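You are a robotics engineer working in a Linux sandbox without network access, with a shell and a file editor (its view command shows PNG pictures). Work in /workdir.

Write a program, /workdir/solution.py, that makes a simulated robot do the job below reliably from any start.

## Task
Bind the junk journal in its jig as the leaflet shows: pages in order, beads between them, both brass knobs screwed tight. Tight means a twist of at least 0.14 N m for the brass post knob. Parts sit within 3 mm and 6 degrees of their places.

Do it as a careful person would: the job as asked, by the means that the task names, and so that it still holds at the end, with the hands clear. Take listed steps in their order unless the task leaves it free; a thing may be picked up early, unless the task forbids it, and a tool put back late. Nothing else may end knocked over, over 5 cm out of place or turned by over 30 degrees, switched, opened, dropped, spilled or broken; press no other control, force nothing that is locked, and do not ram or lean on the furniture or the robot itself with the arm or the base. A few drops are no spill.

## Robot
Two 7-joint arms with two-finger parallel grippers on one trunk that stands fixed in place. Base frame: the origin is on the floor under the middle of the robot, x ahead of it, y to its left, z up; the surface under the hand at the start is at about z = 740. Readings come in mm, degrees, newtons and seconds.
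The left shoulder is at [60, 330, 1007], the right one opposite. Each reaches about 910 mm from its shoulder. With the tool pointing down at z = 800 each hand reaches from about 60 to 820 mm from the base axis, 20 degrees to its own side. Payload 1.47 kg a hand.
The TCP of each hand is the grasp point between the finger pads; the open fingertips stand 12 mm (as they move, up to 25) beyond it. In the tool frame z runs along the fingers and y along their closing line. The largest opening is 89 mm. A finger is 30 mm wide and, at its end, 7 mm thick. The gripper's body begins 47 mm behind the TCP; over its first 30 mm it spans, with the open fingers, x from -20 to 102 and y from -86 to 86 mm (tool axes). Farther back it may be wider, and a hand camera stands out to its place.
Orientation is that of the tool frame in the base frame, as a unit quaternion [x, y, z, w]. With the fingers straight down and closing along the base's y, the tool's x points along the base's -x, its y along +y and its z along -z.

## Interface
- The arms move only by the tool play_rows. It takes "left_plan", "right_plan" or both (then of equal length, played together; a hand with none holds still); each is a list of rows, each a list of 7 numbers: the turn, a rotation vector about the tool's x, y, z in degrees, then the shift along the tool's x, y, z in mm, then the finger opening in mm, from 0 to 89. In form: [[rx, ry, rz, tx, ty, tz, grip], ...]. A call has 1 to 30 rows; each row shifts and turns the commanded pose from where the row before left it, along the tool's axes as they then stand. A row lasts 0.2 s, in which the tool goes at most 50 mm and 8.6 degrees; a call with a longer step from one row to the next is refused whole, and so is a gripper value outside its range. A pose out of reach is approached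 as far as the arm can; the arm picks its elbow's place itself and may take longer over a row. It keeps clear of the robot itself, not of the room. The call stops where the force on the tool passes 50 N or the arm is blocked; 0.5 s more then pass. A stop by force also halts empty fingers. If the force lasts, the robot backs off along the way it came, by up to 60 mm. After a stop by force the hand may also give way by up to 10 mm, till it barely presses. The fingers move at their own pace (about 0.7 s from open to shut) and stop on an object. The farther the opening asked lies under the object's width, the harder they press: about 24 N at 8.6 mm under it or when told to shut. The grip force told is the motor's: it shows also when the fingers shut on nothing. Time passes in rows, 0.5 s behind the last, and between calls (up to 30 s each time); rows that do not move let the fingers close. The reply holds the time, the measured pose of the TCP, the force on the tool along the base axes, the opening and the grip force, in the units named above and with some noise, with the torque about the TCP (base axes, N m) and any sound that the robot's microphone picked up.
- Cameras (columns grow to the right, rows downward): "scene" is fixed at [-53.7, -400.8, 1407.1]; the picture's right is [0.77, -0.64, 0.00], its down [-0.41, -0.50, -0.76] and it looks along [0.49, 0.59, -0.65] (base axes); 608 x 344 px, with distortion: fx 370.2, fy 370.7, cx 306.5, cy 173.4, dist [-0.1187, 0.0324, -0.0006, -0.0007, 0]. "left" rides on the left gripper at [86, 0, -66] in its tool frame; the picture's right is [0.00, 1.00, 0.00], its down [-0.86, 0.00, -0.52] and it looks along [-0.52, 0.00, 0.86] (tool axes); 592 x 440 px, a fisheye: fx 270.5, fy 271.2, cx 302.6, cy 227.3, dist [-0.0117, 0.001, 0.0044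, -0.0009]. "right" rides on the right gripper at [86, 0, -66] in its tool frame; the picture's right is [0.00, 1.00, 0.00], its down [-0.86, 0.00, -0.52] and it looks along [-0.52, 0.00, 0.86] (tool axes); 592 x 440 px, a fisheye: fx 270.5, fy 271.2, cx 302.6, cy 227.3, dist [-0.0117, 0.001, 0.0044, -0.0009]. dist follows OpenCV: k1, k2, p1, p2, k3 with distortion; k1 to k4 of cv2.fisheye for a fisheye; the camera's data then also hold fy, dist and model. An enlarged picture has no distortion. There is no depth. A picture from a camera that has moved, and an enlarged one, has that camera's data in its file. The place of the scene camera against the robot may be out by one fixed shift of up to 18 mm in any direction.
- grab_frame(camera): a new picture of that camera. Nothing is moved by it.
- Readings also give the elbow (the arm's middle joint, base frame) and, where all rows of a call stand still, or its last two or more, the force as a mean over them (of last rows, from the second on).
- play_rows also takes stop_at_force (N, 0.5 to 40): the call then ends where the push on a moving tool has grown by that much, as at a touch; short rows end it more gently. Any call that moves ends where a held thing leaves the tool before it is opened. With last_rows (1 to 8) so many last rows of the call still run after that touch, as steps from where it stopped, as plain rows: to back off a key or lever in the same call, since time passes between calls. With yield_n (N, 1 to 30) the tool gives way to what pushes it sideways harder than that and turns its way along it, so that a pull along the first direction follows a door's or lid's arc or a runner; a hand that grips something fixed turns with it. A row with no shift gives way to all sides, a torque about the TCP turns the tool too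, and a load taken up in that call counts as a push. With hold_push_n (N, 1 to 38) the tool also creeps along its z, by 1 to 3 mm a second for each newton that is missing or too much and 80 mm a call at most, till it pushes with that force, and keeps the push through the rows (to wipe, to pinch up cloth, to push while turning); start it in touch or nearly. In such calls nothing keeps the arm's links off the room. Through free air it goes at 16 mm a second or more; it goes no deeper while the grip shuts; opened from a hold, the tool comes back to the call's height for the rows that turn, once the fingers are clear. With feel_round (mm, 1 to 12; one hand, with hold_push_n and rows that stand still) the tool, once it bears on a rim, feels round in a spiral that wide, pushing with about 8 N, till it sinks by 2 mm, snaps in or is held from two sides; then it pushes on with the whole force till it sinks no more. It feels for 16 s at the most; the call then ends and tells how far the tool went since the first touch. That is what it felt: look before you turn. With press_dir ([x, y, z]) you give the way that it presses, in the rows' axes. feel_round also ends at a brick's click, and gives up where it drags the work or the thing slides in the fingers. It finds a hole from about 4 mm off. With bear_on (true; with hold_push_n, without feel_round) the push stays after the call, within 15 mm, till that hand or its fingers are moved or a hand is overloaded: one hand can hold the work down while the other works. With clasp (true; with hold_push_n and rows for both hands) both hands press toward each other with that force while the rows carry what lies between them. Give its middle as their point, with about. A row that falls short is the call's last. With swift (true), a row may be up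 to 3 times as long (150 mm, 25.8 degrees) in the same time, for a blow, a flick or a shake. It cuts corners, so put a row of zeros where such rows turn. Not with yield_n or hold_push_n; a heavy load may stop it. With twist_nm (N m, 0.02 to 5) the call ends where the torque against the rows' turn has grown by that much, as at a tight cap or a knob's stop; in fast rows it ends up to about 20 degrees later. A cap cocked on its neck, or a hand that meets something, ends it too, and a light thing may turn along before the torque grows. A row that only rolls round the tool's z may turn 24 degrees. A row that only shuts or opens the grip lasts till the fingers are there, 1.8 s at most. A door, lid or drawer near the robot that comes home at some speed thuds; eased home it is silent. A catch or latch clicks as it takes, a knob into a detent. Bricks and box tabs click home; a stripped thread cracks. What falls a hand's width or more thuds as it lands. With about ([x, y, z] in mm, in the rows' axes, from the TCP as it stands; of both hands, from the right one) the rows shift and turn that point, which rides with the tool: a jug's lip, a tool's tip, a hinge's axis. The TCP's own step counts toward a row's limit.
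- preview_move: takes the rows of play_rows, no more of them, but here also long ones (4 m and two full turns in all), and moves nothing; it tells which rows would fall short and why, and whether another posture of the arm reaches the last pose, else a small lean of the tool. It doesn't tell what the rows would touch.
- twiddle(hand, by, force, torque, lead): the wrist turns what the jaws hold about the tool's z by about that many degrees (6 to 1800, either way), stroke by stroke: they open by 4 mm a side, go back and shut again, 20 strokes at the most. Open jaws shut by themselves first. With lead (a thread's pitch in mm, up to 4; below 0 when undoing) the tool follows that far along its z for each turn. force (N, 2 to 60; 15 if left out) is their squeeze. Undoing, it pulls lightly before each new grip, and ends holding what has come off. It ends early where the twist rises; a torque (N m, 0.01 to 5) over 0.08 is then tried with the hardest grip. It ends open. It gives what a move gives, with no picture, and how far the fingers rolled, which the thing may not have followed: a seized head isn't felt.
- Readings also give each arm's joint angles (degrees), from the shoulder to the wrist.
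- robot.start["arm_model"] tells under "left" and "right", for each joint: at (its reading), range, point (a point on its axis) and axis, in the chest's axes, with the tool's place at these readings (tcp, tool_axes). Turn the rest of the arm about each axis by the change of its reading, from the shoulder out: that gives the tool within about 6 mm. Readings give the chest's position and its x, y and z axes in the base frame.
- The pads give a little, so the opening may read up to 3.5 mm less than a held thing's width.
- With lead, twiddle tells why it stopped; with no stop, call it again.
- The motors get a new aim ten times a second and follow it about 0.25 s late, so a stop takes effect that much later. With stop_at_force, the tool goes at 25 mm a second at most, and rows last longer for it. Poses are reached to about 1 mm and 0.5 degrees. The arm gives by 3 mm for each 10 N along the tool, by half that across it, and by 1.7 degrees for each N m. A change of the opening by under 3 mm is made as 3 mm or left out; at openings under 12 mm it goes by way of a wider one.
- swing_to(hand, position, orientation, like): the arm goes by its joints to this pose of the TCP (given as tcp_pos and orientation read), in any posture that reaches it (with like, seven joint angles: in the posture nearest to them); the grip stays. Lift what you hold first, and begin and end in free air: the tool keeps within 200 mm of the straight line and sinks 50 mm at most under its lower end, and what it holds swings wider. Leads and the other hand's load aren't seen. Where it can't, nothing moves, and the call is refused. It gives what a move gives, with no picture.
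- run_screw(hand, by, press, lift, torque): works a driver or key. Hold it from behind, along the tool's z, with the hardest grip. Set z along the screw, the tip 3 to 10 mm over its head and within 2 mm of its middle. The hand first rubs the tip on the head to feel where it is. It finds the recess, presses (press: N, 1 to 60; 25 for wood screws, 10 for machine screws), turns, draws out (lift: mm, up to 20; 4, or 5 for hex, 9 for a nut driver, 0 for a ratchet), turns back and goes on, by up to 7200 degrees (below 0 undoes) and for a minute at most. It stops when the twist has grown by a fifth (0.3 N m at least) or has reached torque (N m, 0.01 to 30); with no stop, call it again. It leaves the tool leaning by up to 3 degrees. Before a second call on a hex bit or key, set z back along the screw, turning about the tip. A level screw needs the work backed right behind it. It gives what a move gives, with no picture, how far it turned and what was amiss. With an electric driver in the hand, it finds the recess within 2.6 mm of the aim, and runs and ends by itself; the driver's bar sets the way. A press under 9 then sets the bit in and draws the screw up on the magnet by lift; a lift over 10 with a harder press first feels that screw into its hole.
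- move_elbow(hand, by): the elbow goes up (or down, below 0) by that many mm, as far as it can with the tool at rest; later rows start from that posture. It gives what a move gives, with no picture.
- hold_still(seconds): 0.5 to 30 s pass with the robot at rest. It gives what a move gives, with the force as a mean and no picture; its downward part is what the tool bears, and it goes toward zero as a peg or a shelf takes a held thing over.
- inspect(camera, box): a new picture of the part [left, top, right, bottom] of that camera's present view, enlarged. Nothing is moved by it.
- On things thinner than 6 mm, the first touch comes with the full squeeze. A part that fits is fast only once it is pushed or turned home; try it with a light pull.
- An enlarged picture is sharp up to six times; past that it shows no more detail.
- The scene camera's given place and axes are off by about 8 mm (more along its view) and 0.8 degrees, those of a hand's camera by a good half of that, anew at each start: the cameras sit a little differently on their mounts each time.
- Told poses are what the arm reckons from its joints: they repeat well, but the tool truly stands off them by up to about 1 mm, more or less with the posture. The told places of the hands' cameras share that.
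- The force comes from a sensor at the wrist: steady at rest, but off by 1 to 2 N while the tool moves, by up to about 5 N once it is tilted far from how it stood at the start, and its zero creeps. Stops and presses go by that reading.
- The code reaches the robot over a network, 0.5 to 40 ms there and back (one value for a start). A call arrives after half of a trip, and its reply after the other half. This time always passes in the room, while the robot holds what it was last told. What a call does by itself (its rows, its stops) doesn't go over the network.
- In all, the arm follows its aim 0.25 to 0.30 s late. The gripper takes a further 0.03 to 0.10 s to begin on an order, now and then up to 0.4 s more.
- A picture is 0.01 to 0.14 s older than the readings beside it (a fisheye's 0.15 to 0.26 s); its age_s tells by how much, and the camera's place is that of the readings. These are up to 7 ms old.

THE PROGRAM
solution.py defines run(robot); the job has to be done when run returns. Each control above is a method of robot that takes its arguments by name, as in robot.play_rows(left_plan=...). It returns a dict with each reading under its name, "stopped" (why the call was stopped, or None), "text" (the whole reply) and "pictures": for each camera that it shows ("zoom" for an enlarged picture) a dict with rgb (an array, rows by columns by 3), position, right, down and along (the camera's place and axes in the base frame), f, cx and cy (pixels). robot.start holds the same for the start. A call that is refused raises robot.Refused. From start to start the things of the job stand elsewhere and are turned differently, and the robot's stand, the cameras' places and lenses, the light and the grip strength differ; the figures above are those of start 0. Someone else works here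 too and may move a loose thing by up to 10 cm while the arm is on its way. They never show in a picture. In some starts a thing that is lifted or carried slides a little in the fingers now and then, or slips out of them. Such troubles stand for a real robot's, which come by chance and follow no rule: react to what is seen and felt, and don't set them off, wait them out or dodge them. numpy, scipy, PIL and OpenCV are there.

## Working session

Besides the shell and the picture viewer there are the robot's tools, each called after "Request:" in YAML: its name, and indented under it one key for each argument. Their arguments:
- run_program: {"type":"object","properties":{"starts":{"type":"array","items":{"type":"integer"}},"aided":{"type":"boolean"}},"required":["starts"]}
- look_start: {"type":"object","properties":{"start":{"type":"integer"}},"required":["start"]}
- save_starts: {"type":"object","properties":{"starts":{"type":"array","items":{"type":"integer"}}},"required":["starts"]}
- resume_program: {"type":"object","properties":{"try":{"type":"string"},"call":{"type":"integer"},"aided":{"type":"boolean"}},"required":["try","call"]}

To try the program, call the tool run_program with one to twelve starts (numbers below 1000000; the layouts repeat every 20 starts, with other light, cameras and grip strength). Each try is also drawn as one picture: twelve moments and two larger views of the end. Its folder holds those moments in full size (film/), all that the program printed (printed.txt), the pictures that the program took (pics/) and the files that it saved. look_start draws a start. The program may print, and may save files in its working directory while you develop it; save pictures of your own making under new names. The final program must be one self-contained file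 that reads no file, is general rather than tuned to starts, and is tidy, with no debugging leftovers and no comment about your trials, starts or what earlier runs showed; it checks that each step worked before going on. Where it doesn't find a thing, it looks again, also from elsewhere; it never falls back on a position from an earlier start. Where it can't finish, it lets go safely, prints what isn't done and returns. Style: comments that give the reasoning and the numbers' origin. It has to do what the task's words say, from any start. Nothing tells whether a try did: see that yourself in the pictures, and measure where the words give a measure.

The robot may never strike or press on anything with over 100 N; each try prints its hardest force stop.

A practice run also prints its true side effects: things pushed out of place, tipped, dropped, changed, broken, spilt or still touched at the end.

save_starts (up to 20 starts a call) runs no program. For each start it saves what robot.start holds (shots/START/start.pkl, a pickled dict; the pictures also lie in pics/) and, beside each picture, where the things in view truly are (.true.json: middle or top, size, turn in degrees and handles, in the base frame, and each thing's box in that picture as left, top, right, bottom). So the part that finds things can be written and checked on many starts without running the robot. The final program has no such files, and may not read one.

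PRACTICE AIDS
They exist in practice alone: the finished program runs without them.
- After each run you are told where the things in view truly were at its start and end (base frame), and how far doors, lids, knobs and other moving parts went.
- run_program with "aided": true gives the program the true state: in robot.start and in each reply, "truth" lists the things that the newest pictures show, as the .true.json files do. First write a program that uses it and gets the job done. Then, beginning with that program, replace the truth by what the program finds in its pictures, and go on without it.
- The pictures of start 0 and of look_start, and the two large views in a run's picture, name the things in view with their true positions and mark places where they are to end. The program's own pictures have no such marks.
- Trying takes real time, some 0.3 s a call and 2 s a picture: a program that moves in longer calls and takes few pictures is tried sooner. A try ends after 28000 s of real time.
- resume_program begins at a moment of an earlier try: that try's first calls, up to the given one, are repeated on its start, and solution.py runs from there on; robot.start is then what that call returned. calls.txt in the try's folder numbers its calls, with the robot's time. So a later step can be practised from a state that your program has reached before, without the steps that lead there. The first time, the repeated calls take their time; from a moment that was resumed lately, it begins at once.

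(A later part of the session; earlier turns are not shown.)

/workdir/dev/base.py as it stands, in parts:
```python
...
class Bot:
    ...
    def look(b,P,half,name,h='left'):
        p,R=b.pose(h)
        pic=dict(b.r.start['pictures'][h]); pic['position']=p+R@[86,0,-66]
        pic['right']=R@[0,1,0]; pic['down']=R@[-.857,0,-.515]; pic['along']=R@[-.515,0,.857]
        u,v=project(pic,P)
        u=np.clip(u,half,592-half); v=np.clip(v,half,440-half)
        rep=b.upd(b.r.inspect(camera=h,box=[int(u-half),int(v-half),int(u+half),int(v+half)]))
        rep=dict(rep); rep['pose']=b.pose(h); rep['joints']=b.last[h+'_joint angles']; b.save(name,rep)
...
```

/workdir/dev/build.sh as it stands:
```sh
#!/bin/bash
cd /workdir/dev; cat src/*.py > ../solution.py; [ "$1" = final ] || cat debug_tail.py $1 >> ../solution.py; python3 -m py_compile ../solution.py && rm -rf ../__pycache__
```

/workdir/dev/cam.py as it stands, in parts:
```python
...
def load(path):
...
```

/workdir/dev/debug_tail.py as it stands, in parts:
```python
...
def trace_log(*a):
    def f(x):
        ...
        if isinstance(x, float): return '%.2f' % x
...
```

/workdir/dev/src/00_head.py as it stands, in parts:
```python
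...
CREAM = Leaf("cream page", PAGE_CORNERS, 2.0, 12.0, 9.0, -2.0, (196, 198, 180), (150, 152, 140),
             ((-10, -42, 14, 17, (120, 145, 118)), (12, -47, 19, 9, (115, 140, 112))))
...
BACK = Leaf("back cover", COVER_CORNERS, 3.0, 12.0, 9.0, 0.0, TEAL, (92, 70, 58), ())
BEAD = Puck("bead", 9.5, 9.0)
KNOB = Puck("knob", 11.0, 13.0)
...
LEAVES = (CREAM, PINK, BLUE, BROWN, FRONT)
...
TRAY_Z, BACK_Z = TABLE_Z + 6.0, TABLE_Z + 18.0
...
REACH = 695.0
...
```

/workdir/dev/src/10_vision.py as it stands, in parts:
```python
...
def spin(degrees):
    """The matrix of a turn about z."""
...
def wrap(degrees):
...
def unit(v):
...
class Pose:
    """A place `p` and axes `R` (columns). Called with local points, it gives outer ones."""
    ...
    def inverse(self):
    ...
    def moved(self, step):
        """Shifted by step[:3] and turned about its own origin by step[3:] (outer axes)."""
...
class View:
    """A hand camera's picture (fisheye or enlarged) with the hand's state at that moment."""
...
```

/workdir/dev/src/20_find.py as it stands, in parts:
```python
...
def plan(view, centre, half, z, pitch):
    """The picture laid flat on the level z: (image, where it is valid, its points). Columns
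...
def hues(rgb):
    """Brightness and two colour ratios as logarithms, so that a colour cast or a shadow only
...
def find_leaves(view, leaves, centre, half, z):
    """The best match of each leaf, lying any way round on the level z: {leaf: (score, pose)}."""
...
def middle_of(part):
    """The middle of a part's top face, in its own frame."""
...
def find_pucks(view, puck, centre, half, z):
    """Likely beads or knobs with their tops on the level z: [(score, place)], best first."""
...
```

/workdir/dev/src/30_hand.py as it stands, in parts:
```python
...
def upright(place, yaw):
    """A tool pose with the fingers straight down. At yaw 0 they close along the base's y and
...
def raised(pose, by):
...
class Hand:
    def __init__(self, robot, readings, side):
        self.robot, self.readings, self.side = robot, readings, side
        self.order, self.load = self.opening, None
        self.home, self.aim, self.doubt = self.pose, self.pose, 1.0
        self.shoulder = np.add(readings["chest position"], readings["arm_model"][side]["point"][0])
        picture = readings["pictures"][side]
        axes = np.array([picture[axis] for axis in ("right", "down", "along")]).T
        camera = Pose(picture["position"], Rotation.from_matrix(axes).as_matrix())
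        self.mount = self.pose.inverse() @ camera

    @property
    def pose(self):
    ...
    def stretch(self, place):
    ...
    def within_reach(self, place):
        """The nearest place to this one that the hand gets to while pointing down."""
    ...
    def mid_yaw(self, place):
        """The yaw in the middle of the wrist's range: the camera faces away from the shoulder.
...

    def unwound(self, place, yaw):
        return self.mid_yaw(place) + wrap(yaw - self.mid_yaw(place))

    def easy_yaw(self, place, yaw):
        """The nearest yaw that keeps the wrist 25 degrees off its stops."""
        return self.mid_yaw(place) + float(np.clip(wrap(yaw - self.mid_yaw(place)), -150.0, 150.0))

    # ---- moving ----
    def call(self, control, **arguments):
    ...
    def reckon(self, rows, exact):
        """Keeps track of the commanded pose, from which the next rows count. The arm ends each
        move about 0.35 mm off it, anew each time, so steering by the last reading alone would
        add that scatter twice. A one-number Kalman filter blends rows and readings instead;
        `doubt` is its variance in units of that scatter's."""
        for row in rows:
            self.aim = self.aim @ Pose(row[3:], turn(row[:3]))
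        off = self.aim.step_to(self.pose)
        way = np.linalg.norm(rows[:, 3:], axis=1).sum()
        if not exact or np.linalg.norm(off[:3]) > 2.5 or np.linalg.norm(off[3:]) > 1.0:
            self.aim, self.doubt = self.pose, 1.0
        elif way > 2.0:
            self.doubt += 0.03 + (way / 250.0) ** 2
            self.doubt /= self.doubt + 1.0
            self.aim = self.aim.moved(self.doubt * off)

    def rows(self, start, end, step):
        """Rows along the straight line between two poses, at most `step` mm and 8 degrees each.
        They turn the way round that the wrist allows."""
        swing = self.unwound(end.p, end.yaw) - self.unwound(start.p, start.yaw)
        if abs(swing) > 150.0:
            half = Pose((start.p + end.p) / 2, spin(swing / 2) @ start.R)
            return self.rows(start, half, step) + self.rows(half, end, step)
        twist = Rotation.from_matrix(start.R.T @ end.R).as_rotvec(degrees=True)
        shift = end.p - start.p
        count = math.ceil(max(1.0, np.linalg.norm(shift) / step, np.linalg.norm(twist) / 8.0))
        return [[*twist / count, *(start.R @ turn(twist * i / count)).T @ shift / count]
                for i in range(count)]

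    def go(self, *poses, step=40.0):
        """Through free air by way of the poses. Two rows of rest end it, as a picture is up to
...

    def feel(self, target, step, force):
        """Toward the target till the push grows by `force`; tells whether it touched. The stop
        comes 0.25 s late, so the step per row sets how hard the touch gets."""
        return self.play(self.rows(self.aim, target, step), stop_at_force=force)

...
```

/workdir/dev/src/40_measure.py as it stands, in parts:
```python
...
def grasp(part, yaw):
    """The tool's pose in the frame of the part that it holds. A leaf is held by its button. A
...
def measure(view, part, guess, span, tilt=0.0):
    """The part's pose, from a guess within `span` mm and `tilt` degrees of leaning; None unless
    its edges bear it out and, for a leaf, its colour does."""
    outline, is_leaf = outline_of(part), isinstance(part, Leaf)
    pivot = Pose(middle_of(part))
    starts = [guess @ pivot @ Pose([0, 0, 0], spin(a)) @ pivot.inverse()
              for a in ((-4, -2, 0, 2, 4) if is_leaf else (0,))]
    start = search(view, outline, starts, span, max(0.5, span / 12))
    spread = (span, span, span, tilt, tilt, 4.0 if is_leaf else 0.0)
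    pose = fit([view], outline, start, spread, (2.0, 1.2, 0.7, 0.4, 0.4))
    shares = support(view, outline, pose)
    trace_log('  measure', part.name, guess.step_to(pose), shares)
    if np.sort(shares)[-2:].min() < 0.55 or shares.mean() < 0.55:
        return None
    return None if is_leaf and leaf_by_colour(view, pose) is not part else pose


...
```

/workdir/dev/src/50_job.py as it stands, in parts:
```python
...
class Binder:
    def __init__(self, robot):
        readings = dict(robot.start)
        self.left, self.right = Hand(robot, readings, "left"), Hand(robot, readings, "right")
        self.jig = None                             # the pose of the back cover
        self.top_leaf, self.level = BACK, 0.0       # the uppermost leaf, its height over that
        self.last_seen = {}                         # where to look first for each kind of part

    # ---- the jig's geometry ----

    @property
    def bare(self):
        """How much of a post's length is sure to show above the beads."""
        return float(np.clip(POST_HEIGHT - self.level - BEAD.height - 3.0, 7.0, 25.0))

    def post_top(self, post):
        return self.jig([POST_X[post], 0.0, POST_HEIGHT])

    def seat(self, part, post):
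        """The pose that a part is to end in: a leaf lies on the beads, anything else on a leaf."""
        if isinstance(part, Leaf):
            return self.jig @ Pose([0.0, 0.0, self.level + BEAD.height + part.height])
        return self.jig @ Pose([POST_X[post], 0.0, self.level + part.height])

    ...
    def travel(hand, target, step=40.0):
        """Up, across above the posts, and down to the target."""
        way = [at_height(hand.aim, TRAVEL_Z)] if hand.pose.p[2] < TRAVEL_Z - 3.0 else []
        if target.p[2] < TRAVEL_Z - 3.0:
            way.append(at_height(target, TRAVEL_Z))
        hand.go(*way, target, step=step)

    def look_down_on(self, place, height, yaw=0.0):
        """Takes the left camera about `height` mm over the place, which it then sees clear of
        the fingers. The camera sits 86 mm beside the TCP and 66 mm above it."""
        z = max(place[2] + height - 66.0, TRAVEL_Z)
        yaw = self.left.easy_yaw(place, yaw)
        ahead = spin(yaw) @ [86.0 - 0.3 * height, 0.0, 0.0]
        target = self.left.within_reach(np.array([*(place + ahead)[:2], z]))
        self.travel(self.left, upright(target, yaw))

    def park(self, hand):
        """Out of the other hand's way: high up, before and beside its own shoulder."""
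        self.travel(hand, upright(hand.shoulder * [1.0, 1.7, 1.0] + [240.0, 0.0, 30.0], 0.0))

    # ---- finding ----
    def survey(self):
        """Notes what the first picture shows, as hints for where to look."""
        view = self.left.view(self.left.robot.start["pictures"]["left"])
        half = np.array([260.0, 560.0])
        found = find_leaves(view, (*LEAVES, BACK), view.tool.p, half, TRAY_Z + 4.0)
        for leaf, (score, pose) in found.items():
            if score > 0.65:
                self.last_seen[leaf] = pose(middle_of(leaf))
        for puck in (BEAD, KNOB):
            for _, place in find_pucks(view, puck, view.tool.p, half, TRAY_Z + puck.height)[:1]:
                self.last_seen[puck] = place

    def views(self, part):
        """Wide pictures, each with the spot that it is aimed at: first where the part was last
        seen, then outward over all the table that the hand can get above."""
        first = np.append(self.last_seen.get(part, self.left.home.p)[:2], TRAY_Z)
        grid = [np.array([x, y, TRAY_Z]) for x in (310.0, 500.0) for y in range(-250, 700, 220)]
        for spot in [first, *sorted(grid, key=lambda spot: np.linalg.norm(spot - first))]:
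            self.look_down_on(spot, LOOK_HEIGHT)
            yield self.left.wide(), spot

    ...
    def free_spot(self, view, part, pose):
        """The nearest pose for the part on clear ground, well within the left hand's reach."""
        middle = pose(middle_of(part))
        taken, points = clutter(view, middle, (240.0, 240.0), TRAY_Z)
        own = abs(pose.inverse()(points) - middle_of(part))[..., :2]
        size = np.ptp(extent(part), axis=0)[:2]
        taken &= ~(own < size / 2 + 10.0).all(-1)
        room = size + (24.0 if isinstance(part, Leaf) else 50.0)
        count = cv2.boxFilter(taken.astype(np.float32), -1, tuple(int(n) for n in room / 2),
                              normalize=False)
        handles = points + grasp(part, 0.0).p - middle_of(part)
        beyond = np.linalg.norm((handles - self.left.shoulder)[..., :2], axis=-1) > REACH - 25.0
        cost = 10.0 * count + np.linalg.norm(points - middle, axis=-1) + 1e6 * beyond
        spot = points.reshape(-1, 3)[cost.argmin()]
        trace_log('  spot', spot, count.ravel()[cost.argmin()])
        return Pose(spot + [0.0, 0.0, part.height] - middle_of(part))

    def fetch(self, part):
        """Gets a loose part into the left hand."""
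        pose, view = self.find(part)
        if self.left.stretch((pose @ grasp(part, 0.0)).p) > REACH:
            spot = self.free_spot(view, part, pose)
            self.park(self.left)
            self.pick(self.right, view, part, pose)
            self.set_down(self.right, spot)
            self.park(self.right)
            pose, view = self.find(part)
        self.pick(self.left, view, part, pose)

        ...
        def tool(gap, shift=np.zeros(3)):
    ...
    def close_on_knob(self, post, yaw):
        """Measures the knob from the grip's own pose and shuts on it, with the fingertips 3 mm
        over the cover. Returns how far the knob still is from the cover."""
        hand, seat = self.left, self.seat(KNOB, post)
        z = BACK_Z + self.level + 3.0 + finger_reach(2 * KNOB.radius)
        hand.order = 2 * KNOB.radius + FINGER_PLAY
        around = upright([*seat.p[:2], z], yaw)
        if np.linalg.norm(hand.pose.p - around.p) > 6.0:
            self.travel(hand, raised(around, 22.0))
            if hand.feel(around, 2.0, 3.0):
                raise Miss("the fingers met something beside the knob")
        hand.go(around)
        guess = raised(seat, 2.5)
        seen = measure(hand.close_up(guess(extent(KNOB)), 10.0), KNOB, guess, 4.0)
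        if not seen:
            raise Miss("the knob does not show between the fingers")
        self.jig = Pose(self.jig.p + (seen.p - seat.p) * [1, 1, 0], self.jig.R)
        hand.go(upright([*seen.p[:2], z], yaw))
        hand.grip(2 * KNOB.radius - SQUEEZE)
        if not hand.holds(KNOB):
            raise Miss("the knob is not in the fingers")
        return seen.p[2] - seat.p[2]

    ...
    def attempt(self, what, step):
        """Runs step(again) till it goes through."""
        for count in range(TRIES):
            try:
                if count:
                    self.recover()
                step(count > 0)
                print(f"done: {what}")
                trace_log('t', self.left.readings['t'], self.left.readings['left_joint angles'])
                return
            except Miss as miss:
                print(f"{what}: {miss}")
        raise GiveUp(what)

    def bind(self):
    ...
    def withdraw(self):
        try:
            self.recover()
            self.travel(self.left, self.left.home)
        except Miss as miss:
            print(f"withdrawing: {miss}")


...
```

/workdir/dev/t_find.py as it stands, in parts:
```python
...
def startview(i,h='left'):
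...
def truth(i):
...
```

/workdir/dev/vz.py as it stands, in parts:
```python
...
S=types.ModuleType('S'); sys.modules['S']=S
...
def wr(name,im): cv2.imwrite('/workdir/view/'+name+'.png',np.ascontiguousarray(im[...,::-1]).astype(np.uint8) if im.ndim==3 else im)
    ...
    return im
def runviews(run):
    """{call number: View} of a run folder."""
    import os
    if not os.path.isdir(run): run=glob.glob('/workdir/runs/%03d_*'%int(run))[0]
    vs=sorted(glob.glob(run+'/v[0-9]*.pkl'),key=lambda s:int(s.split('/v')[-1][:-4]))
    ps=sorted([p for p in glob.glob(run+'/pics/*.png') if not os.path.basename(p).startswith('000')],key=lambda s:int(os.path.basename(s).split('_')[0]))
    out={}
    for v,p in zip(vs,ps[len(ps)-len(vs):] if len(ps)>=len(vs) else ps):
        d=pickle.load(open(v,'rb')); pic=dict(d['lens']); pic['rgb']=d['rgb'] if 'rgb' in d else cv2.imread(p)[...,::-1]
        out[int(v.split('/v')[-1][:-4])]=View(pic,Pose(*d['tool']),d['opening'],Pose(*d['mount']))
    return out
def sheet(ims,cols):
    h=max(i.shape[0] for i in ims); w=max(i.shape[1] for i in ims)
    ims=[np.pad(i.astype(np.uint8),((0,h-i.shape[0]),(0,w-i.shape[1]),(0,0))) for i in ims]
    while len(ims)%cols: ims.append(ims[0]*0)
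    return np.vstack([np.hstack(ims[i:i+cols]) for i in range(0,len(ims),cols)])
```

View /workdir/view/a.png

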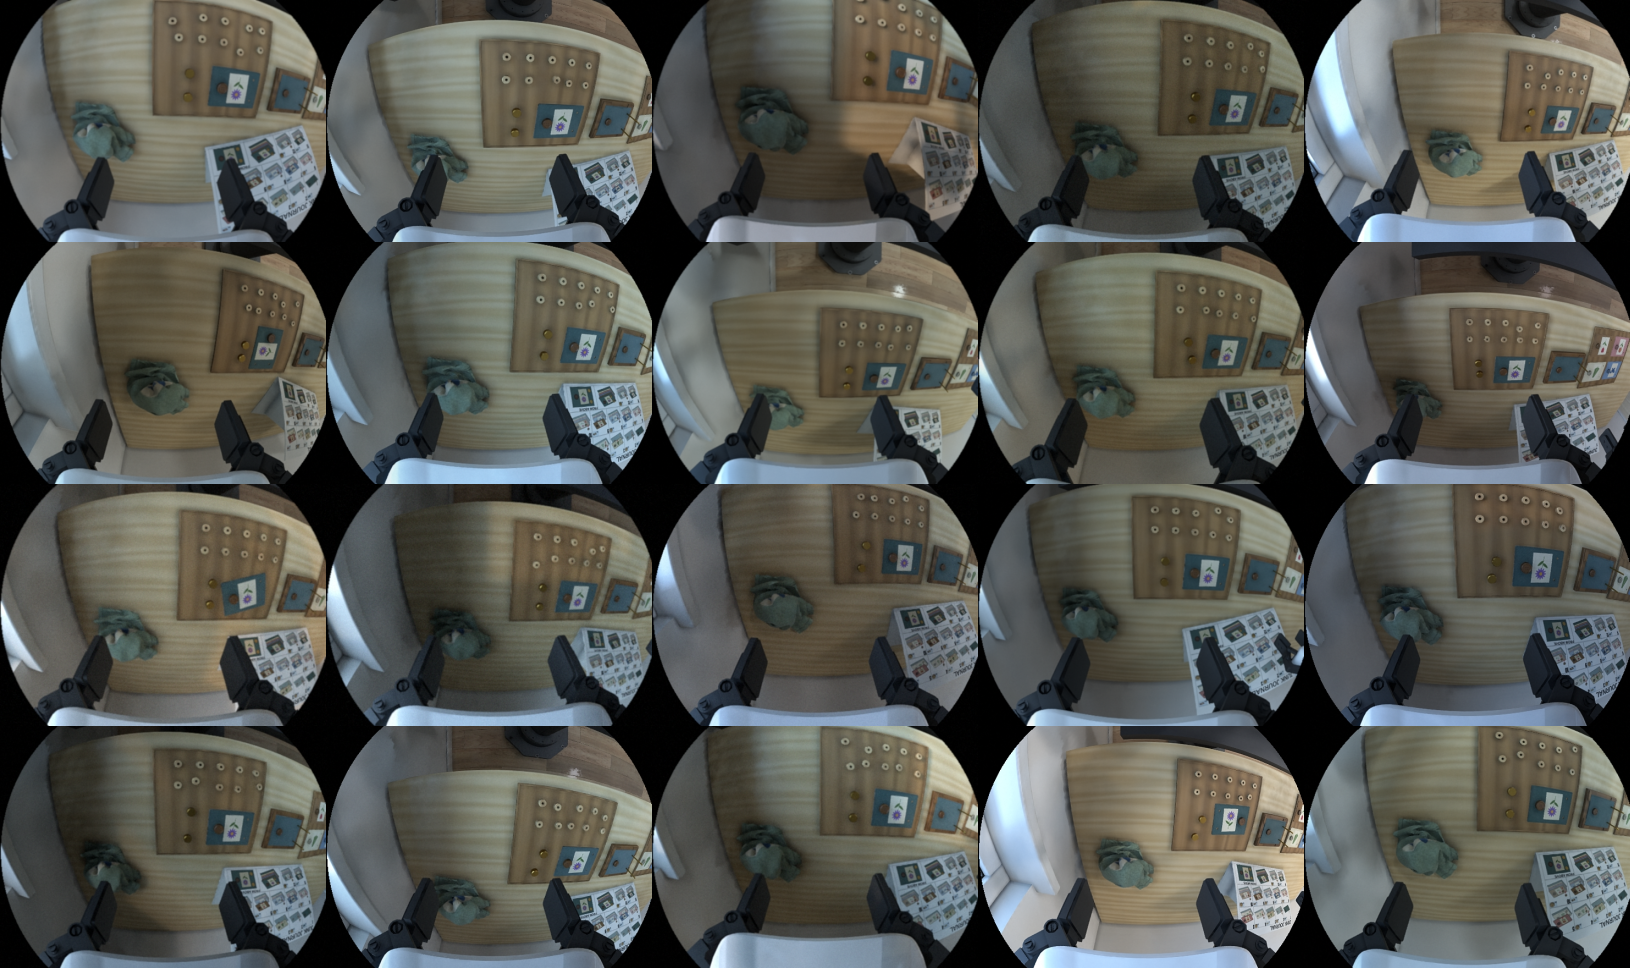

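```bash
cd /workdir/dev; cat > t.py <<'E'
from t_find import *
ims=[]
for i in range(20):
    v=startview(i,'right'); T=truth(i)
    im,valid,pts=plan(v,(420,-400),(340,400),740.,2.0)
    h=hues(cv2.GaussianBlur(im,(0,0),1))
    x=pts[0,:,0]; y=pts[:,0,1]
    out=[]
    for xx in (380,480):
        c=np.argmin(abs(x-xx)); col=cv2.blur(h[:,c-5:c+5,2],(10,1))[:,5]
        g=-(col[4:]-col[:-4]); ok=y[2:-2]<v.tool.p[1]-120
        out.append(y[2:-2][ok][g[ok].argmax()])
    P=np.array([t['centre'] for t in T if 'bead' in t['name'] or 'knob' in t['name']])
    print(i,'right start',v.tool.p,'edge',out,'rightmost part',P[P[:,1].argmin()][:2], 'gap %.0f %.0f'%(v.tool.p[1]-out[0],P[:,1].min()-out[0]))
    if i in (0,1,4,13): ims.append(im)
wr('a',sheet(ims,4))
E
python3 t.py
```

```text
0 right start [ 429.8 -173.6 1029.5] edge [np.float64(-530.0), np.float64(-534.0)] rightmost part [ 284. -161.] gap 356 369
1 right start [ 429.9 -172.7 1013.2] edge [np.float64(-520.0), np.float64(-518.0)] rightmost part [ 370. -148.] gap 347 372
2 right start [ 475.8 -242.3 1011.4] edge [np.float64(-532.0), np.float64(-532.0)] rightmost part [ 270. -148.] gap 290 384
3 right start [ 425.9 -294.3 1008.1] edge [np.float64(-584.0), np.float64(-582.0)] rightmost part [ 320. -198.] gap 290 386
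4 right start [ 405.5 -456.4 1068.7] edge [np.float64(-674.0), np.float64(-674.0)] rightmost part [ 370. -298.] gap 218 376
5 right start [ 428.4 -493.6 1037.8] edge [np.float64(-684.0), np.float64(-686.0)] rightmost part [ 320. -298.] gap 190 386
6 right start [ 438.3 -353.8 1015.6] edge [np.float64(-622.0), np.float64(-624.0)] rightmost part [ 321. -246.] gap 268 376
7 right start [ 415.3 -205.2 1045.2] edge [np.float64(-516.0), np.float64(-516.0)] rightmost part [ 420. -148.] gap 311 368
8 right start [ 399.8 -332.6 1042.2] edge [np.float64(-640.0), np.float64(-638.0)] rightmost part [ 320. -248.] gap 307 392
9 right start [ 358.3 -293.  1097.7] edge [np.float64(-672.0), np.float64(-672.0)] rightmost part [ 370. -298.] gap 379 374
10 right start [ 408.6 -283.8 1026.5] edge [np.float64(-576.0), np.float64(-578.0)] rightmost part [ 320. -198.] gap 292 378
11 right start [ 391.1 -355.5 1046.8] edge [np.float64(-626.0), np.float64(-628.0)] rightmost part [ 320. -248.] gap 270 378
12 right start [ 442.6 -247.8 1079.3] edge [np.float64(-534.0), np.float64(-532.0)] rightmost part [ 314. -149.] gap 286 385
13 right start [ 403.7 -225.9 1073.1] edge [np.float64(-584.0), np.float64(-582.0)] rightmost part [ 270. -198.] gap 358 386
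14 right start [ 426.2 -180.1 1025. ] edge [np.float64(-530.0), np.float64(-526.0)] rightmost part [ 271. -159.] gap 350 371
15 right start [ 426.8 -179.5 1046.9] edge [np.float64(-526.0), np.float64(-530.0)] rightmost part [ 320. -154.] gap 346 372
16 right start [ 420.9 -309.7 1007.9] edge [np.float64(-582.0), np.float64(-582.0)] rightmost part [ 456. -195.] gap 272 387
17 right start [ 434.6 -159.6 1041.6] edge [np.float64(-470.0), np.float64(-470.0)] rightmost part [270. -98.] gap 310 372
18 right start [ 358.6 -395.6 1096.9] edge [np.float64(-628.0), np.float64(-628.0)] rightmost part [ 270. -248.] gap 232 380
19 right start [ 444.5 -231.  1061.2] edge [np.float64(-536.0), np.float64(-536.0)] rightmost part [ 261. -157.] gap 305 379
```

```bash
cd /workdir/dev; python3 - <<'E'
def sub(p,*pairs):
    s=open(p).read()
    for a,b in pairs:
        assert s.count(a)==1,(a,s.count(a))
        s=s.replace(a,b)
    open(p,'w').write(s)
sub('src/40_measure.py',('''    pivot = Pose(middle_of(part))
    starts = [guess @ pivot @ Pose([0, 0, 0], spin(a)) @ pivot.inverse()
              for a in ((-4, -2, 0, 2, 4) if is_leaf else (0,))]
''','''    starts = [guess]
    if is_leaf:
        # Its edges lie so far apart that a wrong turn or distance has to be searched for too.
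        middle = guess @ Pose(middle_of(part))
        sight = unit(middle.p - view.camera.p)
        starts = [middle.moved([*depth * sight, 0.0, 0.0, angle]) @ Pose(-middle_of(part))
                  for depth in np.linspace(-span, span, 5) for angle in (-4, -2, 0, 2, 4)]
'''))
sub('src/30_hand.py',('''    def unwound(self, place, yaw):
        return self.mid_yaw(place) + wrap(yaw - self.mid_yaw(place))

    def easy_yaw(self, place, yaw):
        """The nearest yaw that keeps the wrist 25 degrees off its stops."""
        return self.mid_yaw(place) + float(np.clip(wrap(yaw - self.mid_yaw(place)), -150.0, 150.0))
''','''    def winding(self, place, yaw):
        """How far from the middle of its range a yaw puts the wrist. Near half a turn either way
        would do, and the way that the wrist is wound now decides."""
        lean = 0.15 * np.sign(self.shoulder[1]) * self.joints[6]
        return lean + wrap(yaw - self.mid_yaw(place) - lean)

    def easy_yaw(self, place, yaw):
        """The nearest yaw that keeps the wrist 25 degrees off its stops."""
        return self.mid_yaw(place) + float(np.clip(self.winding(place, yaw), -150.0, 150.0))
'''),('''        swing = self.unwound(end.p, end.yaw) - self.unwound(start.p, start.yaw)
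''','''        swing = (wrap(self.mid_yaw(end.p) - self.mid_yaw(start.p))
                 + self.winding(end.p, end.yaw) - self.winding(start.p, start.yaw))
'''),('''    @property
    def push(self):''','''    @property
    def joints(self):
        return self.readings[self.side + "_joint angles"]

    @property
    def push(self):'''),('''    def feel(self, target''','''    def raise_elbow(self):
        """Long turns of the wrist draw the elbow aside, till at last the shoulder runs into a
        stop. The upper arm's roll shows it, and lifting the elbow undoes it."""
        if abs(self.joints[2]) > 25.0:
            self.aim, self.doubt = self.pose, 1.0
            self.call("move_elbow", hand=self.side, by=60.0)

    def feel(self, target'''))
sub('src/50_job.py',('''        hand.go(*way, target, step=step)
''','''        hand.raise_elbow()
        hand.go(*way, target, step=step)
        hand.raise_elbow()
'''),('''        target = self.left.within_reach(np.array([*(place + ahead)[:2], z]))
        self.travel(self.left, upright(target, yaw))
''','''        x, y, _ = place + ahead
        target = self.left.within_reach(np.array([x, max(y, self.border), z]))
        self.travel(self.left, upright(target, self.left.easy_yaw(target, yaw)))
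'''),('''        """Out of the other hand's way: high up, before and beside its own shoulder."""
        self.travel(hand, upright(hand.shoulder * [1.0, 1.7, 1.0] + [240.0, 0.0, 30.0], 0.0))
''','''        """Out of the other hand's way, high up and near the robot. The right hand goes no
        farther aside than it must, as the room there is not known."""
        y = self.border - 180.0 if hand is self.right else hand.shoulder[1]
        place = np.array([hand.shoulder[0] + 250.0, y, hand.shoulder[2] + 90.0])
        yaw = hand.mid_yaw(place) + np.clip(hand.winding(hand.aim.p, hand.aim.yaw), -140.0, 140.0)
        self.travel(hand, upright(place, yaw))
'''),('''        self.last_seen = {}                         # where to look first for each kind of part
''','''        self.last_seen = {}                         # where to look first for each kind of part
        self.border = self.right.pose.p[1]          # the left hand stays left of this y
'''),('''        """Notes what the first picture shows, as hints for where to look."""
        view = self.left.view(self.left.robot.start["pictures"]["left"])
        half = np.array([260.0, 560.0])
        found = find_leaves(view, (*LEAVES, BACK), view.tool.p, half, TRAY_Z + 4.0)
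''','''        """Notes what the first pictures show, as hints for where to look."""
        view = self.left.first_view
        found = find_leaves(view, (*LEAVES, BACK), view.tool.p, np.array([260.0, 600.0]), TRAY_Z + 4)
'''),('''        for puck in (BEAD, KNOB):
            for _, place in find_pucks(view, puck, view.tool.p, half, TRAY_Z + puck.height)[:1]:
                self.last_seen[puck] = place
''','''        view = self.right.first_view
        for puck, count in ((KNOB, 2), (BEAD, 10)):
            found = find_pucks(view, puck, view.tool.p, (240.0, 420.0), TRAY_Z + puck.height)
            places = [place for score, place in found[:count] if score > 0.15]
            if places:
                self.last_seen[puck] = np.median(places, axis=0)
            if places and puck is BEAD:
                self.border = min(place[1] for place in places) - 20.0
        trace_log('survey', self.border, {k.name: v.astype(int).tolist() for k, v in self.last_seen.items()})
'''),('''        grid = [np.array([x, y, TRAY_Z]) for x in (310.0, 500.0) for y in range(-250, 700, 220)]
''','''        grid = [np.array([x, self.border + y, TRAY_Z])
                for x in (310.0, 490.0) for y in (0.0, 240.0, 480.0, 720.0)]
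'''),('''        beyond = np.linalg.norm((handles - self.left.shoulder)[..., :2], axis=-1) > REACH - 25.0
        cost = 10.0 * count + np.linalg.norm(points - middle, axis=-1) + 1e6 * beyond
''','''        cost = (10.0 * count + np.linalg.norm(points - middle, axis=-1)
                + 1e6 * self.beyond(handles, 25.0))
'''),('''        if self.left.stretch((pose @ grasp(part, 0.0)).p) > REACH:
''','''        if self.beyond((pose @ grasp(part, 0.0)).p):
'''),('''    def park(self, hand):''','''    def beyond(self, places, margin=0.0):
        """Which places the left hand cannot take anything from."""
        far = np.linalg.norm((places - self.left.shoulder)[..., :2], axis=-1) > REACH - margin
        return far | (places[..., 1] < self.border + margin)

    def park(self, hand):'''),('''            self.travel(self.left, self.left.home)
''','''            self.park(self.left)
'''),('''        first = np.append(self.last_seen.get(part, self.left.home.p)[:2], TRAY_Z)
''','''        first = np.append(self.last_seen.get(part, self.left.first_view.tool.p)[:2], TRAY_Z)
'''),('''        hand.go(around)
        guess = raised(seat, 2.5)''','''        hand.go(around)
        hand.raise_elbow()
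        guess = raised(seat, 2.5)'''))
sub('src/30_hand.py',('''        self.home, self.aim, self.doubt = self.pose, self.pose, 1.0
''','''        self.aim, self.doubt = self.pose, 1.0
'''),('''        self.mount = self.pose.inverse() @ camera
''','''        self.mount = self.pose.inverse() @ camera
        self.first_view = self.view(picture)
'''))
E
cat > t.py <<'E'
from t_find import *
import time
S.trace_log=lambda *a: print(*a)
V=runviews('/workdir/runs/041_start4')
for k,g in ((5,[531.1,362.4,748]),(9,[529,365,748]),(13,[532,358,748])):
    t0=time.time(); measure(V[k],CREAM,Pose(g),10.0,3.0); print(time.time()-t0)
class R: pass
for i in range(20):
    r=R(); r.start=pickle.load(open(f'/workdir/shots/{i}/start.pkl','rb'))
    S.trace_log=lambda *a: None
    b=Binder(r); b.survey(); T=truth(i)
    print(i,b.border,min(t['centre'][1] for t in T if 'bead' in t['name']),len(b.last_seen),b.last_seen.get(KNOB),[t['centre'] for t in T if 'knob' in t['name']][0], 'wind %.0f %.0f'%(b.right.winding(b.right.pose.p,0),b.right.joints[6]))
E
python3 t.py
```

```text
  measure cream page [ 1.14  0.83 -8.45  0.21  0.47  1.52] [1. 1. 1. 1.]
  tint [0.04 0.32 0.43 0.44 0.58]
0.35378217697143555
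  measure cream page [ 1.37 -1.27 -9.19  0.28  0.52  1.55] [1. 1. 1. 1.]
  tint [0.04 0.32 0.44 0.45 0.59]
0.3360774517059326
  measure cream page [ 1.83  4.96 -8.42  0.39  0.33  1.63] [1. 1. 1. 1.]
  tint [0.04 0.32 0.44 0.44 0.58]
0.2687113285064697
0 -180.6 -161.0 8 [ 439.8 -121.1  759. ] [406.0, -119.0, 752.0] wind 145 -140
1 -163.7 -148.0 8 [ 530.4 -115.7  759. ] [505.0, -120.0, 752.0] wind 145 -140
2 -174.3 -148.0 7 [ 437.3 -128.3  759. ] [405.0, -120.0, 752.0] wind 156 -156
3 -220.3 -198.0 8 [ 482.4 -173.3  759. ] [455.0, -170.0, 752.0] wind 162 -149
4 -318.4 -298.0 8 [ 529.  -273.9  759. ] [505.0, -270.0, 752.0] wind -172 146
5 -322.6 -298.0 8 [ 497.4 -282.6  759. ] [474.0, -268.0, 752.0] wind -168 144
6 -266.8 -246.0 8 [ 483.8 -222.8  759. ] [456.0, -218.0, 752.0] wind 172 -155
7 -164.2 -148.0 8 [ 583.3 -117.7  759. ] [555.0, -120.0, 752.0] wind 149 -138
8 -267.6 -248.0 8 [ 474.3 -210.6  759. ] [455.0, -220.0, 752.0] wind 168 -152
9 -315.0 -298.0 8 [ 523.3 -265.   759. ] [505.0, -270.0, 752.0] wind 161 -138
10 -215.8 -198.0 8 [ 480.6 -167.8  759. ] [455.0, -170.0, 752.0] wind 160 -135
11 -266.5 -248.0 7 [ 480.6 -220.5  759. ] [455.0, -220.0, 752.0] wind -188 153
12 -172.8 -149.0 8 [ 427.1 -125.8  759. ] [396.0, -117.0, 752.0] wind 156 -135
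13 -220.9 -198.0 7 [ 432.2 -171.9  759. ] [405.0, -170.0, 752.0] wind 151 -139
14 -181.1 -159.0 8 [ 436.2 -124.6  759. ] [423.0, -119.0, 752.0] wind 146 -139
15 -173.5 -154.0 8 [ 478.3 -121.   759. ] [439.0, -118.0, 752.0] wind 146 -139
16 -218.7 -195.0 8 [ 560.9 -184.7  759. ] [540.0, -169.0, 752.0] wind 165 -150
17 -120.6 -98.0 7 [435.1 -74.6 759. ] [405.0, -70.0, 752.0] wind 144 -141
18 -268.6 -248.0 7 [ 433.6 -231.1  759. ] [405.0, -220.0, 752.0] wind -180 145
19 -183.0 -157.0 7 [ 437. -127.  759.] [405.0, -120.0, 752.0] wind 154 -133
```

```bash
cd /workdir/dev; sed -i 's/            if score > 0.65:/            if score > 0.5:/' src/50_job.py
python3 - <<'E'
p='src/50_job.py'; s=open(p).read()
s=s.replace('''                print(f"done: {what}")
                trace_log('t', self.left.readings['t'], self.left.readings['left_joint angles'])
''','''                trace_log('DONE', what, self.left.readings['t'], self.left.joints, self)
''').replace('''                print(f"{what}: {miss}")
''','''                print(f"{what}: {miss}")
                trace_log('MISS', what, miss)
''')
open(p,'w').write(s)
E
cat > debug_tail.py <<'E'


# ===== development only =====
import pickle as _pk, time as _time, glob as _glob
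_n = [0]
_PARTS = {p.name: p for p in (*LEAVES, BACK, BEAD, KNOB)}
def trace_log(*a):
    def f(x):
        if isinstance(x, np.ndarray): return np.array2string(x, precision=2, suppress_small=True, max_line_width=300)
        if isinstance(x, float): return '%.2f' % x
        if isinstance(x, Binder):
            _pk.dump(dict(mount=(x.left.mount.p, x.left.mount.R), jig=x.jig and (x.jig.p, x.jig.R), level=x.level, top=x.top_leaf.name, border=x.border,
                          seen={k.name: v for k, v in x.last_seen.items()}), open('s%03d.pkl' % _n[0], 'wb'))
            return ''
        return str(x)
    with open('log.txt', 'a') as o: print('#%d' % _n[0], *map(f, a), file=o)
_call = Hand.call
def _logged(self, control, **arguments):
    _n[0] += 1
    reply = _call(self, control, **arguments)
    with open('poses.txt', 'a') as o:
        print(_n[0], control, self.side, reply.get('t'), np.round(self.pose.p, 1), round(self.pose.yaw, 1), self.opening, self.joints, self.readings[self.side + '_force'], self.readings[self.side + '_wrist_torque'], file=o)
    if reply.get('pictures'):
        pic = list(reply['pictures'].values())[0]
        _pk.dump(dict(rgb=cv2.imencode('.png', pic['rgb'])[1], lens={k: v for k, v in pic.items() if k != 'rgb'}, tool=(self.pose.p, self.pose.R), opening=self.opening, mount=(self.mount.p, self.mount.R)), open('v%03d.pkl' % _n[0], 'wb'))
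    if reply.get('stopped') and 'as much as was asked' not in reply['stopped'] and 'torque grew' not in reply['stopped']: trace_log('STOP', reply['stopped'])
    for line in reply['text'].split('\n'):
        if any(w in line for w in ('sound', 'hear', 'thud', 'click', 'crack')): trace_log('SOUND', line)
        elif ('out of reach' in line or 'short' in line) and control == 'play_rows': trace_log('SHORT', line)
    return reply
Hand.call = _logged
def resumed(robot, run, start, call):
    """A Binder on a resumed try, whose robot.start has no pictures."""
    s0 = _pk.load(open('/workdir/shots/%d/start.pkl' % start, 'rb'))
    class P:
        def __getattr__(self, n): return getattr(robot, n)
    p = P(); p.start = s0
    b = Binder(p)
    b.left.readings.update({k: v for k, v in robot.start.items() if k != 'pictures'})
    for h in (b.left, b.right):
        h.aim = h.pose; h.order = h.opening
    d = _pk.load(open('/workdir/runs/%03d_start%d/s%03d.pkl' % (run, start, call), 'rb'))
    b.left.mount = Pose(*d['mount']); b.jig = d['jig'] and Pose(*d['jig']); b.level = d['level']; b.top_leaf = _PARTS[d['top']]; b.border = d['border']
    b.last_seen = {_PARTS[k]: v for k, v in d['seen'].items()}
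    return b
E
python3 - <<'E'
p='vz.py'; s=open(p).read()
a=s.index('def runviews'); b=s.index('def sheet')
s=s[:a]+'''S.trace_log=lambda *a: None
def rundir(run,start=None):
    return glob.glob('/workdir/runs/%03d_start%s'%(int(run),'*' if start is None else start))[0]
def loadview(d,k):
    d=pickle.load(open('%s/v%03d.pkl'%(d,k),'rb')); pic=dict(d['lens'])
    pic['rgb']=d['rgb'] if d['rgb'].ndim==3 else cv2.imdecode(d['rgb'],1)
    return View(pic,Pose(*d['tool']),d['opening'],Pose(*d['mount']))
def runviews(d):
    return {k:loadview(d,k) for k in sorted(int(v.split('/v')[-1][:-4]) for v in glob.glob(d+'/v[0-9]*.pkl'))}
'''+s[b:]
open(p,'w').write(s)
E
cat > rep.sh <<'E'
#!/bin/bash
# short report of a run's tries
for d in $(ls -d /workdir/runs/$(printf %03d $1)_* | sort -t t -k3 -n); do echo "== $(basename $d): $(grep -c DONE $d/log.txt) done, catches $(grep -c 'lower.*True' $d/log.txt); $(tail -1 $d/printed.txt)"; grep -E "MISS|AGAIN|STOP|SOUND|SHORT" $d/log.txt | cut -c1-190 | head -${2:-8}; done
E
chmod +x rep.sh; ./build.sh; df -h /workdir | tail -1
```

```text
/dev/vda        252G  2.6G   79G   4% /
```

Request:
run_program:
  starts: [4,5,1,2,3,7]

```text
start 4: the program ran to its end; ended at 1417 s after 782 calls; force stops 1, the hardest at 50 N; side effects: none; picture: runs/043_start4/film.png
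truly, at the start (base frame, mm): spacer bead middle [370.0, -90.0, 750.0], turned -90.0 degrees; spacer bead middle [370.0, -142.0, 750.0], turned -90.0 degrees; cream journal page middle [532.0, 304.0, 751.0], turned -88.0 degrees; spacer bead middle [370.0, -194.0, 750.0], turned -90.0 degrees; spacer bead middle [388.0, -238.0, 750.0], turned -65.0 degrees; pink journal page middle [400.0, 450.0, 751.0], turned -88.0 degrees; spacer bead middle [370.0, -298.0, 750.0], turned -90.0 degrees; spacer bead middle [422.0, -90.0, 750.0], turned -90.0 degrees; blue journal page middle [528.0, 454.0, 751.0], turned -88.0 degrees; spacer bead middle [422.0, -142.0, 750.0], turned -90.0 degrees; spacer bead middle [422.0, -194.0, 750.0], turned -90.0 degrees; brown journal page middle [404.0, 300.0, 751.0], turned -88.0 degrees; spacer bead middle [422.0, -246.0, 750.0], turned -90.0 degrees; spacer bead middle [422.0, -298.0, 750.0], turned -90.0 degrees; front cover middle [535.0, -145.0, 753.0], turned -90.0 degrees; brass post knob middle [505.0, -270.0, 752.0], turned 90.0 degrees
truly, at the end (base frame, mm): cream journal page middle [527.0, 73.0, 772.0], turned -92.0 degrees; pink journal page middle [528.0, 73.0, 784.0], turned -92.0 degrees; blue journal page middle [527.0, 74.0, 795.0], turned -92.0 degrees; brown journal page middle [528.0, 73.0, 806.0], turned -92.0 degrees; front cover middle [525.0, 73.0, 818.0], turned -94.0 degrees; brass post knob middle [499.0, 126.0, 821.0], turned -43.0 degrees; brass post knob middle [559.0, 124.0, 821.0], turned -34.0 degrees; journal page board middle [470.0, 377.0, 744.0], turned -88.0 degrees
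bead 1 under the front cover: the bead slipped out of the fingers
The journal is bound and both knobs are tight.

start 5: the program ran to its end; ended at 1276 s after 700 calls; force stops 0; side effects: none; picture: runs/043_start5/film.png
truly, at the start (base frame, mm): spacer bead middle [320.0, -90.0, 750.0], turned -90.0 degrees; spacer bead middle [336.0, -157.0, 750.0], turned -122.0 degrees; cream journal page middle [463.0, 281.0, 751.0], turned -88.0 degrees; spacer bead middle [320.0, -194.0, 750.0], turned -90.0 degrees; spacer bead middle [320.0, -246.0, 750.0], turned -90.0 degrees; pink journal page middle [331.0, 427.0, 751.0], turned -88.0 degrees; spacer bead middle [320.0, -298.0, 750.0], turned -90.0 degrees; spacer bead middle [385.0, -94.0, 750.0], turned -74.0 degrees; blue journal page middle [459.0, 431.0, 751.0], turned -88.0 degrees; spacer bead middle [372.0, -142.0, 750.0], turned -90.0 degrees; spacer bead middle [372.0, -194.0, 750.0], turned -90.0 degrees; brown journal page middle [336.0, 277.0, 751.0], turned -88.0 degrees; spacer bead middle [372.0, -246.0, 750.0], turned -90.0 degrees; spacer bead middle [368.0, -279.0, 750.0], turned -177.0 degrees; front cover middle [484.0, -179.0, 753.0], turned -179.0 degrees; brass post knob middle [474.0, -268.0, 752.0], turned -152.0 degrees
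truly, at the end (base frame, mm): cream journal page middle [475.0, 74.0, 772.0], turned -91.0 degrees; pink journal page middle [476.0, 74.0, 784.0], turned -91.0 degrees; blue journal page middle [476.0, 74.0, 795.0], turned -91.0 degrees; brown journal page middle [475.0, 75.0, 806.0], turned -91.0 degrees; front cover middle [475.0, 74.0, 818.0], turned -92.0 degrees; brass post knob middle [507.0, 126.0, 821.0], turned 86.0 degrees; brass post knob middle [447.0, 127.0, 821.0], turned -27.0 degrees; journal page board middle [401.0, 354.0, 744.0], turned -88.0 degrees
The journal is bound and both knobs are tight.

start 1: the program ran to its end; ended at 1291 s after 711 calls; force stops 0; side effects: none; picture: runs/043_start1/film.png
truly, at the start (base frame, mm): spacer bead middle [370.0, 60.0, 750.0], turned -90.0 degrees; spacer bead middle [370.0, 8.0, 750.0], turned -90.0 degrees; cream journal page middle [547.0, 449.0, 751.0], turned -85.0 degrees; spacer bead middle [370.0, -44.0, 750.0], turned -90.0 degrees; spacer bead middle [370.0, -96.0, 750.0], turned -90.0 degrees; pink journal page middle [406.0, 586.0, 751.0], turned -85.0 degrees; spacer bead middle [370.0, -148.0, 750.0], turned -90.0 degrees; spacer bead middle [422.0, 60.0, 750.0], turned -90.0 degrees; blue journal page middle [533.0, 598.0, 751.0], turned -85.0 degrees; spacer bead middle [422.0, 8.0, 750.0], turned -90.0 degrees; spacer bead middle [417.0, -27.0, 750.0], turned -54.0 degrees; brown journal page middle [420.0, 437.0, 751.0], turned -85.0 degrees; spacer bead middle [422.0, -96.0, 750.0], turned -90.0 degrees; spacer bead middle [422.0, -148.0, 750.0], turned -90.0 degrees; front cover middle [535.0, 5.0, 753.0], turned -90.0 degrees; brass post knob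 middle [505.0, -120.0, 752.0], turned 90.0 degrees
truly, at the end (base frame, mm): cream journal page middle [526.0, 222.0, 772.0], turned -90.0 degrees; pink journal page middle [527.0, 222.0, 784.0], turned -90.0 degrees; blue journal page middle [526.0, 222.0, 795.0], turned -90.0 degrees; brown journal page middle [526.0, 222.0, 806.0], turned -91.0 degrees; front cover middle [525.0, 222.0, 818.0], turned -92.0 degrees; brass post knob middle [497.0, 274.0, 821.0], turned -17.0 degrees; brass post knob middle [557.0, 273.0, 821.0], turned -10.0 degrees; back cover middle [526.0, 222.0, 788.0], turned -91.0 degrees; binding jig middle [526.0, 222.0, 749.0], turned -91.0 degrees; journal page board middle [480.0, 518.0, 744.0], turned -85.0 degrees
bead 2 under the cream page: the bead is no longer where it was
knob 1: the knob is no longer where it was
The journal is bound and both knobs are tight.

start 2: the program ran to its end; ended at 1222 s after 690 calls; force stops 1, the hardest at 50 N; side effects: none; picture: runs/043_start2/film.png
truly, at the start (base frame, mm): spacer bead middle [270.0, 60.0, 750.0], turned -90.0 degrees; spacer bead middle [270.0, 8.0, 750.0], turned -90.0 degrees; cream journal page middle [418.0, 418.0, 751.0], turned -100.0 degrees; spacer bead middle [270.0, -44.0, 750.0], turned -90.0 degrees; spacer bead middle [253.0, -94.0, 750.0], turned 123.0 degrees; pink journal page middle [317.0, 587.0, 751.0], turned -100.0 degrees; spacer bead middle [270.0, -148.0, 750.0], turned -90.0 degrees; spacer bead middle [322.0, 60.0, 750.0], turned -90.0 degrees; blue journal page middle [443.0, 566.0, 751.0], turned -100.0 degrees; spacer bead middle [322.0, 8.0, 750.0], turned -90.0 degrees; spacer bead middle [322.0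, -44.0, 750.0], turned -90.0 degrees; brown journal page middle [292.0, 439.0, 751.0], turned -100.0 degrees; spacer bead middle [322.0, -96.0, 750.0], turned -90.0 degrees; spacer bead middle [322.0, -148.0, 750.0], turned -90.0 degrees; front cover middle [435.0, 5.0, 753.0], turned -90.0 degrees; brass post knob middle [405.0, -120.0, 752.0], turned 90.0 degrees
truly, at the end (base frame, mm): cream journal page middle [430.0, 229.0, 772.0], turned -92.0 degrees; pink journal page middle [429.0, 230.0, 784.0], turned -92.0 degrees; blue journal page middle [429.0, 229.0, 795.0], turned -91.0 degrees; brown journal page middle [429.0, 229.0, 806.0], turned -92.0 degrees; front cover middle [428.0, 230.0, 818.0], turned -93.0 degrees; brass post knob middle [461.0, 280.0, 821.0], turned -50.0 degrees; brass post knob middle [401.0, 283.0, 821.0], turned -61.0 degrees; back cover middle [429.0, 230.0, 788.0], turned -92.0 degrees; binding jig middle [429.0, 230.0, 749.0], turned -92.0 degrees; journal page board middle [372.0, 502.0, 744.0], turned -100.0 degrees; green t-shirt middle [576.0, -362.0, 772.0], its own corners (two of the hem, then the upper outer ends) [[580.0, -441.0, 741.0], [572.0, -369.0, 741.0], [674.0, -313.0, 741.0], [499.0, -417.0, 741.0]], the middle of its top edge [598.0, -278.0, 745.0], 20% lying open
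bead 1 under the cream page: the bead is no longer where it was
The journal is bound and both knobs are tight.

start 3: the program ran to its end; ended at 964 s after 617 calls; force stops 0; side effects: none; picture: runs/043_start3/film.png
truly, at the start (base frame, mm): spacer bead middle [320.0, 10.0, 750.0], turned -90.0 degrees; spacer bead middle [310.0, -33.0, 750.0], turned -95.0 degrees; cream journal page middle [486.0, 402.0, 751.0], turned -85.0 degrees; spacer bead middle [320.0, -94.0, 750.0], turned -90.0 degrees; spacer bead middle [320.0, -146.0, 750.0], turned -90.0 degrees; pink journal page middle [346.0, 541.0, 751.0], turned -85.0 degrees; spacer bead middle [320.0, -198.0, 750.0], turned -90.0 degrees; spacer bead middle [361.0, 23.0, 750.0], turned 136.0 degrees; blue journal page middle [474.0, 552.0, 751.0], turned -85.0 degrees; spacer bead middle [372.0, -42.0, 750.0], turned -90.0 degrees; spacer bead middle [372.0, -94.0, 750.0], turned -90.0 degrees; brown journal page middle [359.0, 392.0, 751.0], turned -85.0 degrees; spacer bead middle [372.0, -146.0, 750.0], turned -90.0 degrees; spacer bead middle [372.0, -198.0, 750.0], turned -90.0 degrees; front cover middle [485.0, -45.0, 753.0], turned -90.0 degrees; brass post knob middle [455.0, -170.0, 752.0], turned 90.0 degrees
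truly, at the end (base frame, mm): spacer bead middle [258.0, 74.0, 749.0], turned -67.0 degrees; spacer bead middle [506.0, 222.0, 773.0], turned -91.0 degrees; cream journal page middle [476.0, 170.0, 772.0], turned -90.0 degrees; spacer bead middle [446.0, 223.0, 762.0], turned -92.0 degrees; spacer bead middle [446.0, 222.0, 795.0], turned -94.0 degrees; pink journal page middle [475.0, 170.0, 783.0], turned -90.0 degrees; spacer bead middle [505.0, 222.0, 795.0], turned -92.0 degrees; spacer bead middle [446.0, 222.0, 784.0], turned 76.0 degrees; blue journal page middle [475.0, 171.0, 794.0], turned -90.0 degrees; spacer bead middle [446.0, 222.0, 773.0], turned -94.0 degrees; spacer bead middle [506.0, 222.0, 762.0], turned -81.0 degrees; brown journal page middle [475.0, 171.0, 805.0], turned -90.0 degrees; spacer bead middle [446.0, 223.0, 806.0], turned -94.0 degrees; front cover middle [485.0, -45.0, 753.0], turned -90.0 degrees; brass post knob middle [455.0, -170.0, 752.0], turned 90.0 degrees; brass post knob middle [515.0, -170.0, 752.0], turned 90.0 degrees
bead 1 under the blue page: the bead slipped out of the fingers
bead 2 under the front cover: no loose bead is to be seen
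bead 2 under the front cover: no loose bead is to be seen
bead 2 under the front cover: no loose bead is to be seen
bead 2 under the front cover: no loose bead is to be seen
bead 2 under the front cover: no loose bead is to be seen
bead 2 under the front cover: no loose bead is to be seen
Not done: bead 2 under the front cover, and all that comes after it.

start 7: the program ran to its end; ended at 1220 s after 682 calls; force stops 0; side effects: none; picture: runs/043_start7/film.png
truly, at the start (base frame, mm): spacer bead middle [414.0, 47.0, 750.0], turned 43.0 degrees; spacer bead middle [420.0, 8.0, 750.0], turned -90.0 degrees; cream journal page middle [574.0, 435.0, 751.0], turned -90.0 degrees; spacer bead middle [420.0, -44.0, 750.0], turned -90.0 degrees; spacer bead middle [420.0, -96.0, 750.0], turned -90.0 degrees; pink journal page middle [445.0, 584.0, 751.0], turned -90.0 degrees; spacer bead middle [420.0, -148.0, 750.0], turned -90.0 degrees; spacer bead middle [472.0, 60.0, 750.0], turned -90.0 degrees; blue journal page middle [573.0, 585.0, 751.0], turned -90.0 degrees; spacer bead middle [477.0, -3.0, 750.0], turned 119.0 degrees; spacer bead middle [472.0, -44.0, 750.0], turned -90.0 degrees; brown journal page middle [446.0, 434.0, 751.0], turned -90.0 degrees; spacer bead middle [472.0, -96.0, 750.0], turned -90.0 degrees; spacer bead middle [472.0, -148.0, 750.0], turned -90.0 degrees; front cover middle [585.0, 5.0, 753.0], turned -90.0 degrees; brass post knob middle [555.0, -120.0, 752.0], turned 90.0 degrees
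truly, at the end (base frame, mm): cream journal page middle [574.0, 225.0, 772.0], turned -91.0 degrees; pink journal page middle [574.0, 225.0, 784.0], turned -91.0 degrees; blue journal page middle [573.0, 225.0, 795.0], turned -91.0 degrees; brown journal page middle [573.0, 226.0, 806.0], turned -91.0 degrees; front cover middle [572.0, 225.0, 818.0], turned -92.0 degrees; brass post knob middle [605.0, 277.0, 821.0], turned 29.0 degrees; brass post knob middle [545.0, 278.0, 821.0], turned -18.0 degrees; back cover middle [574.0, 225.0, 788.0], turned -91.0 degrees; journal page board middle [513.0, 509.0, 744.0], turned -90.0 degrees
The journal is bound and both knobs are tight.
```

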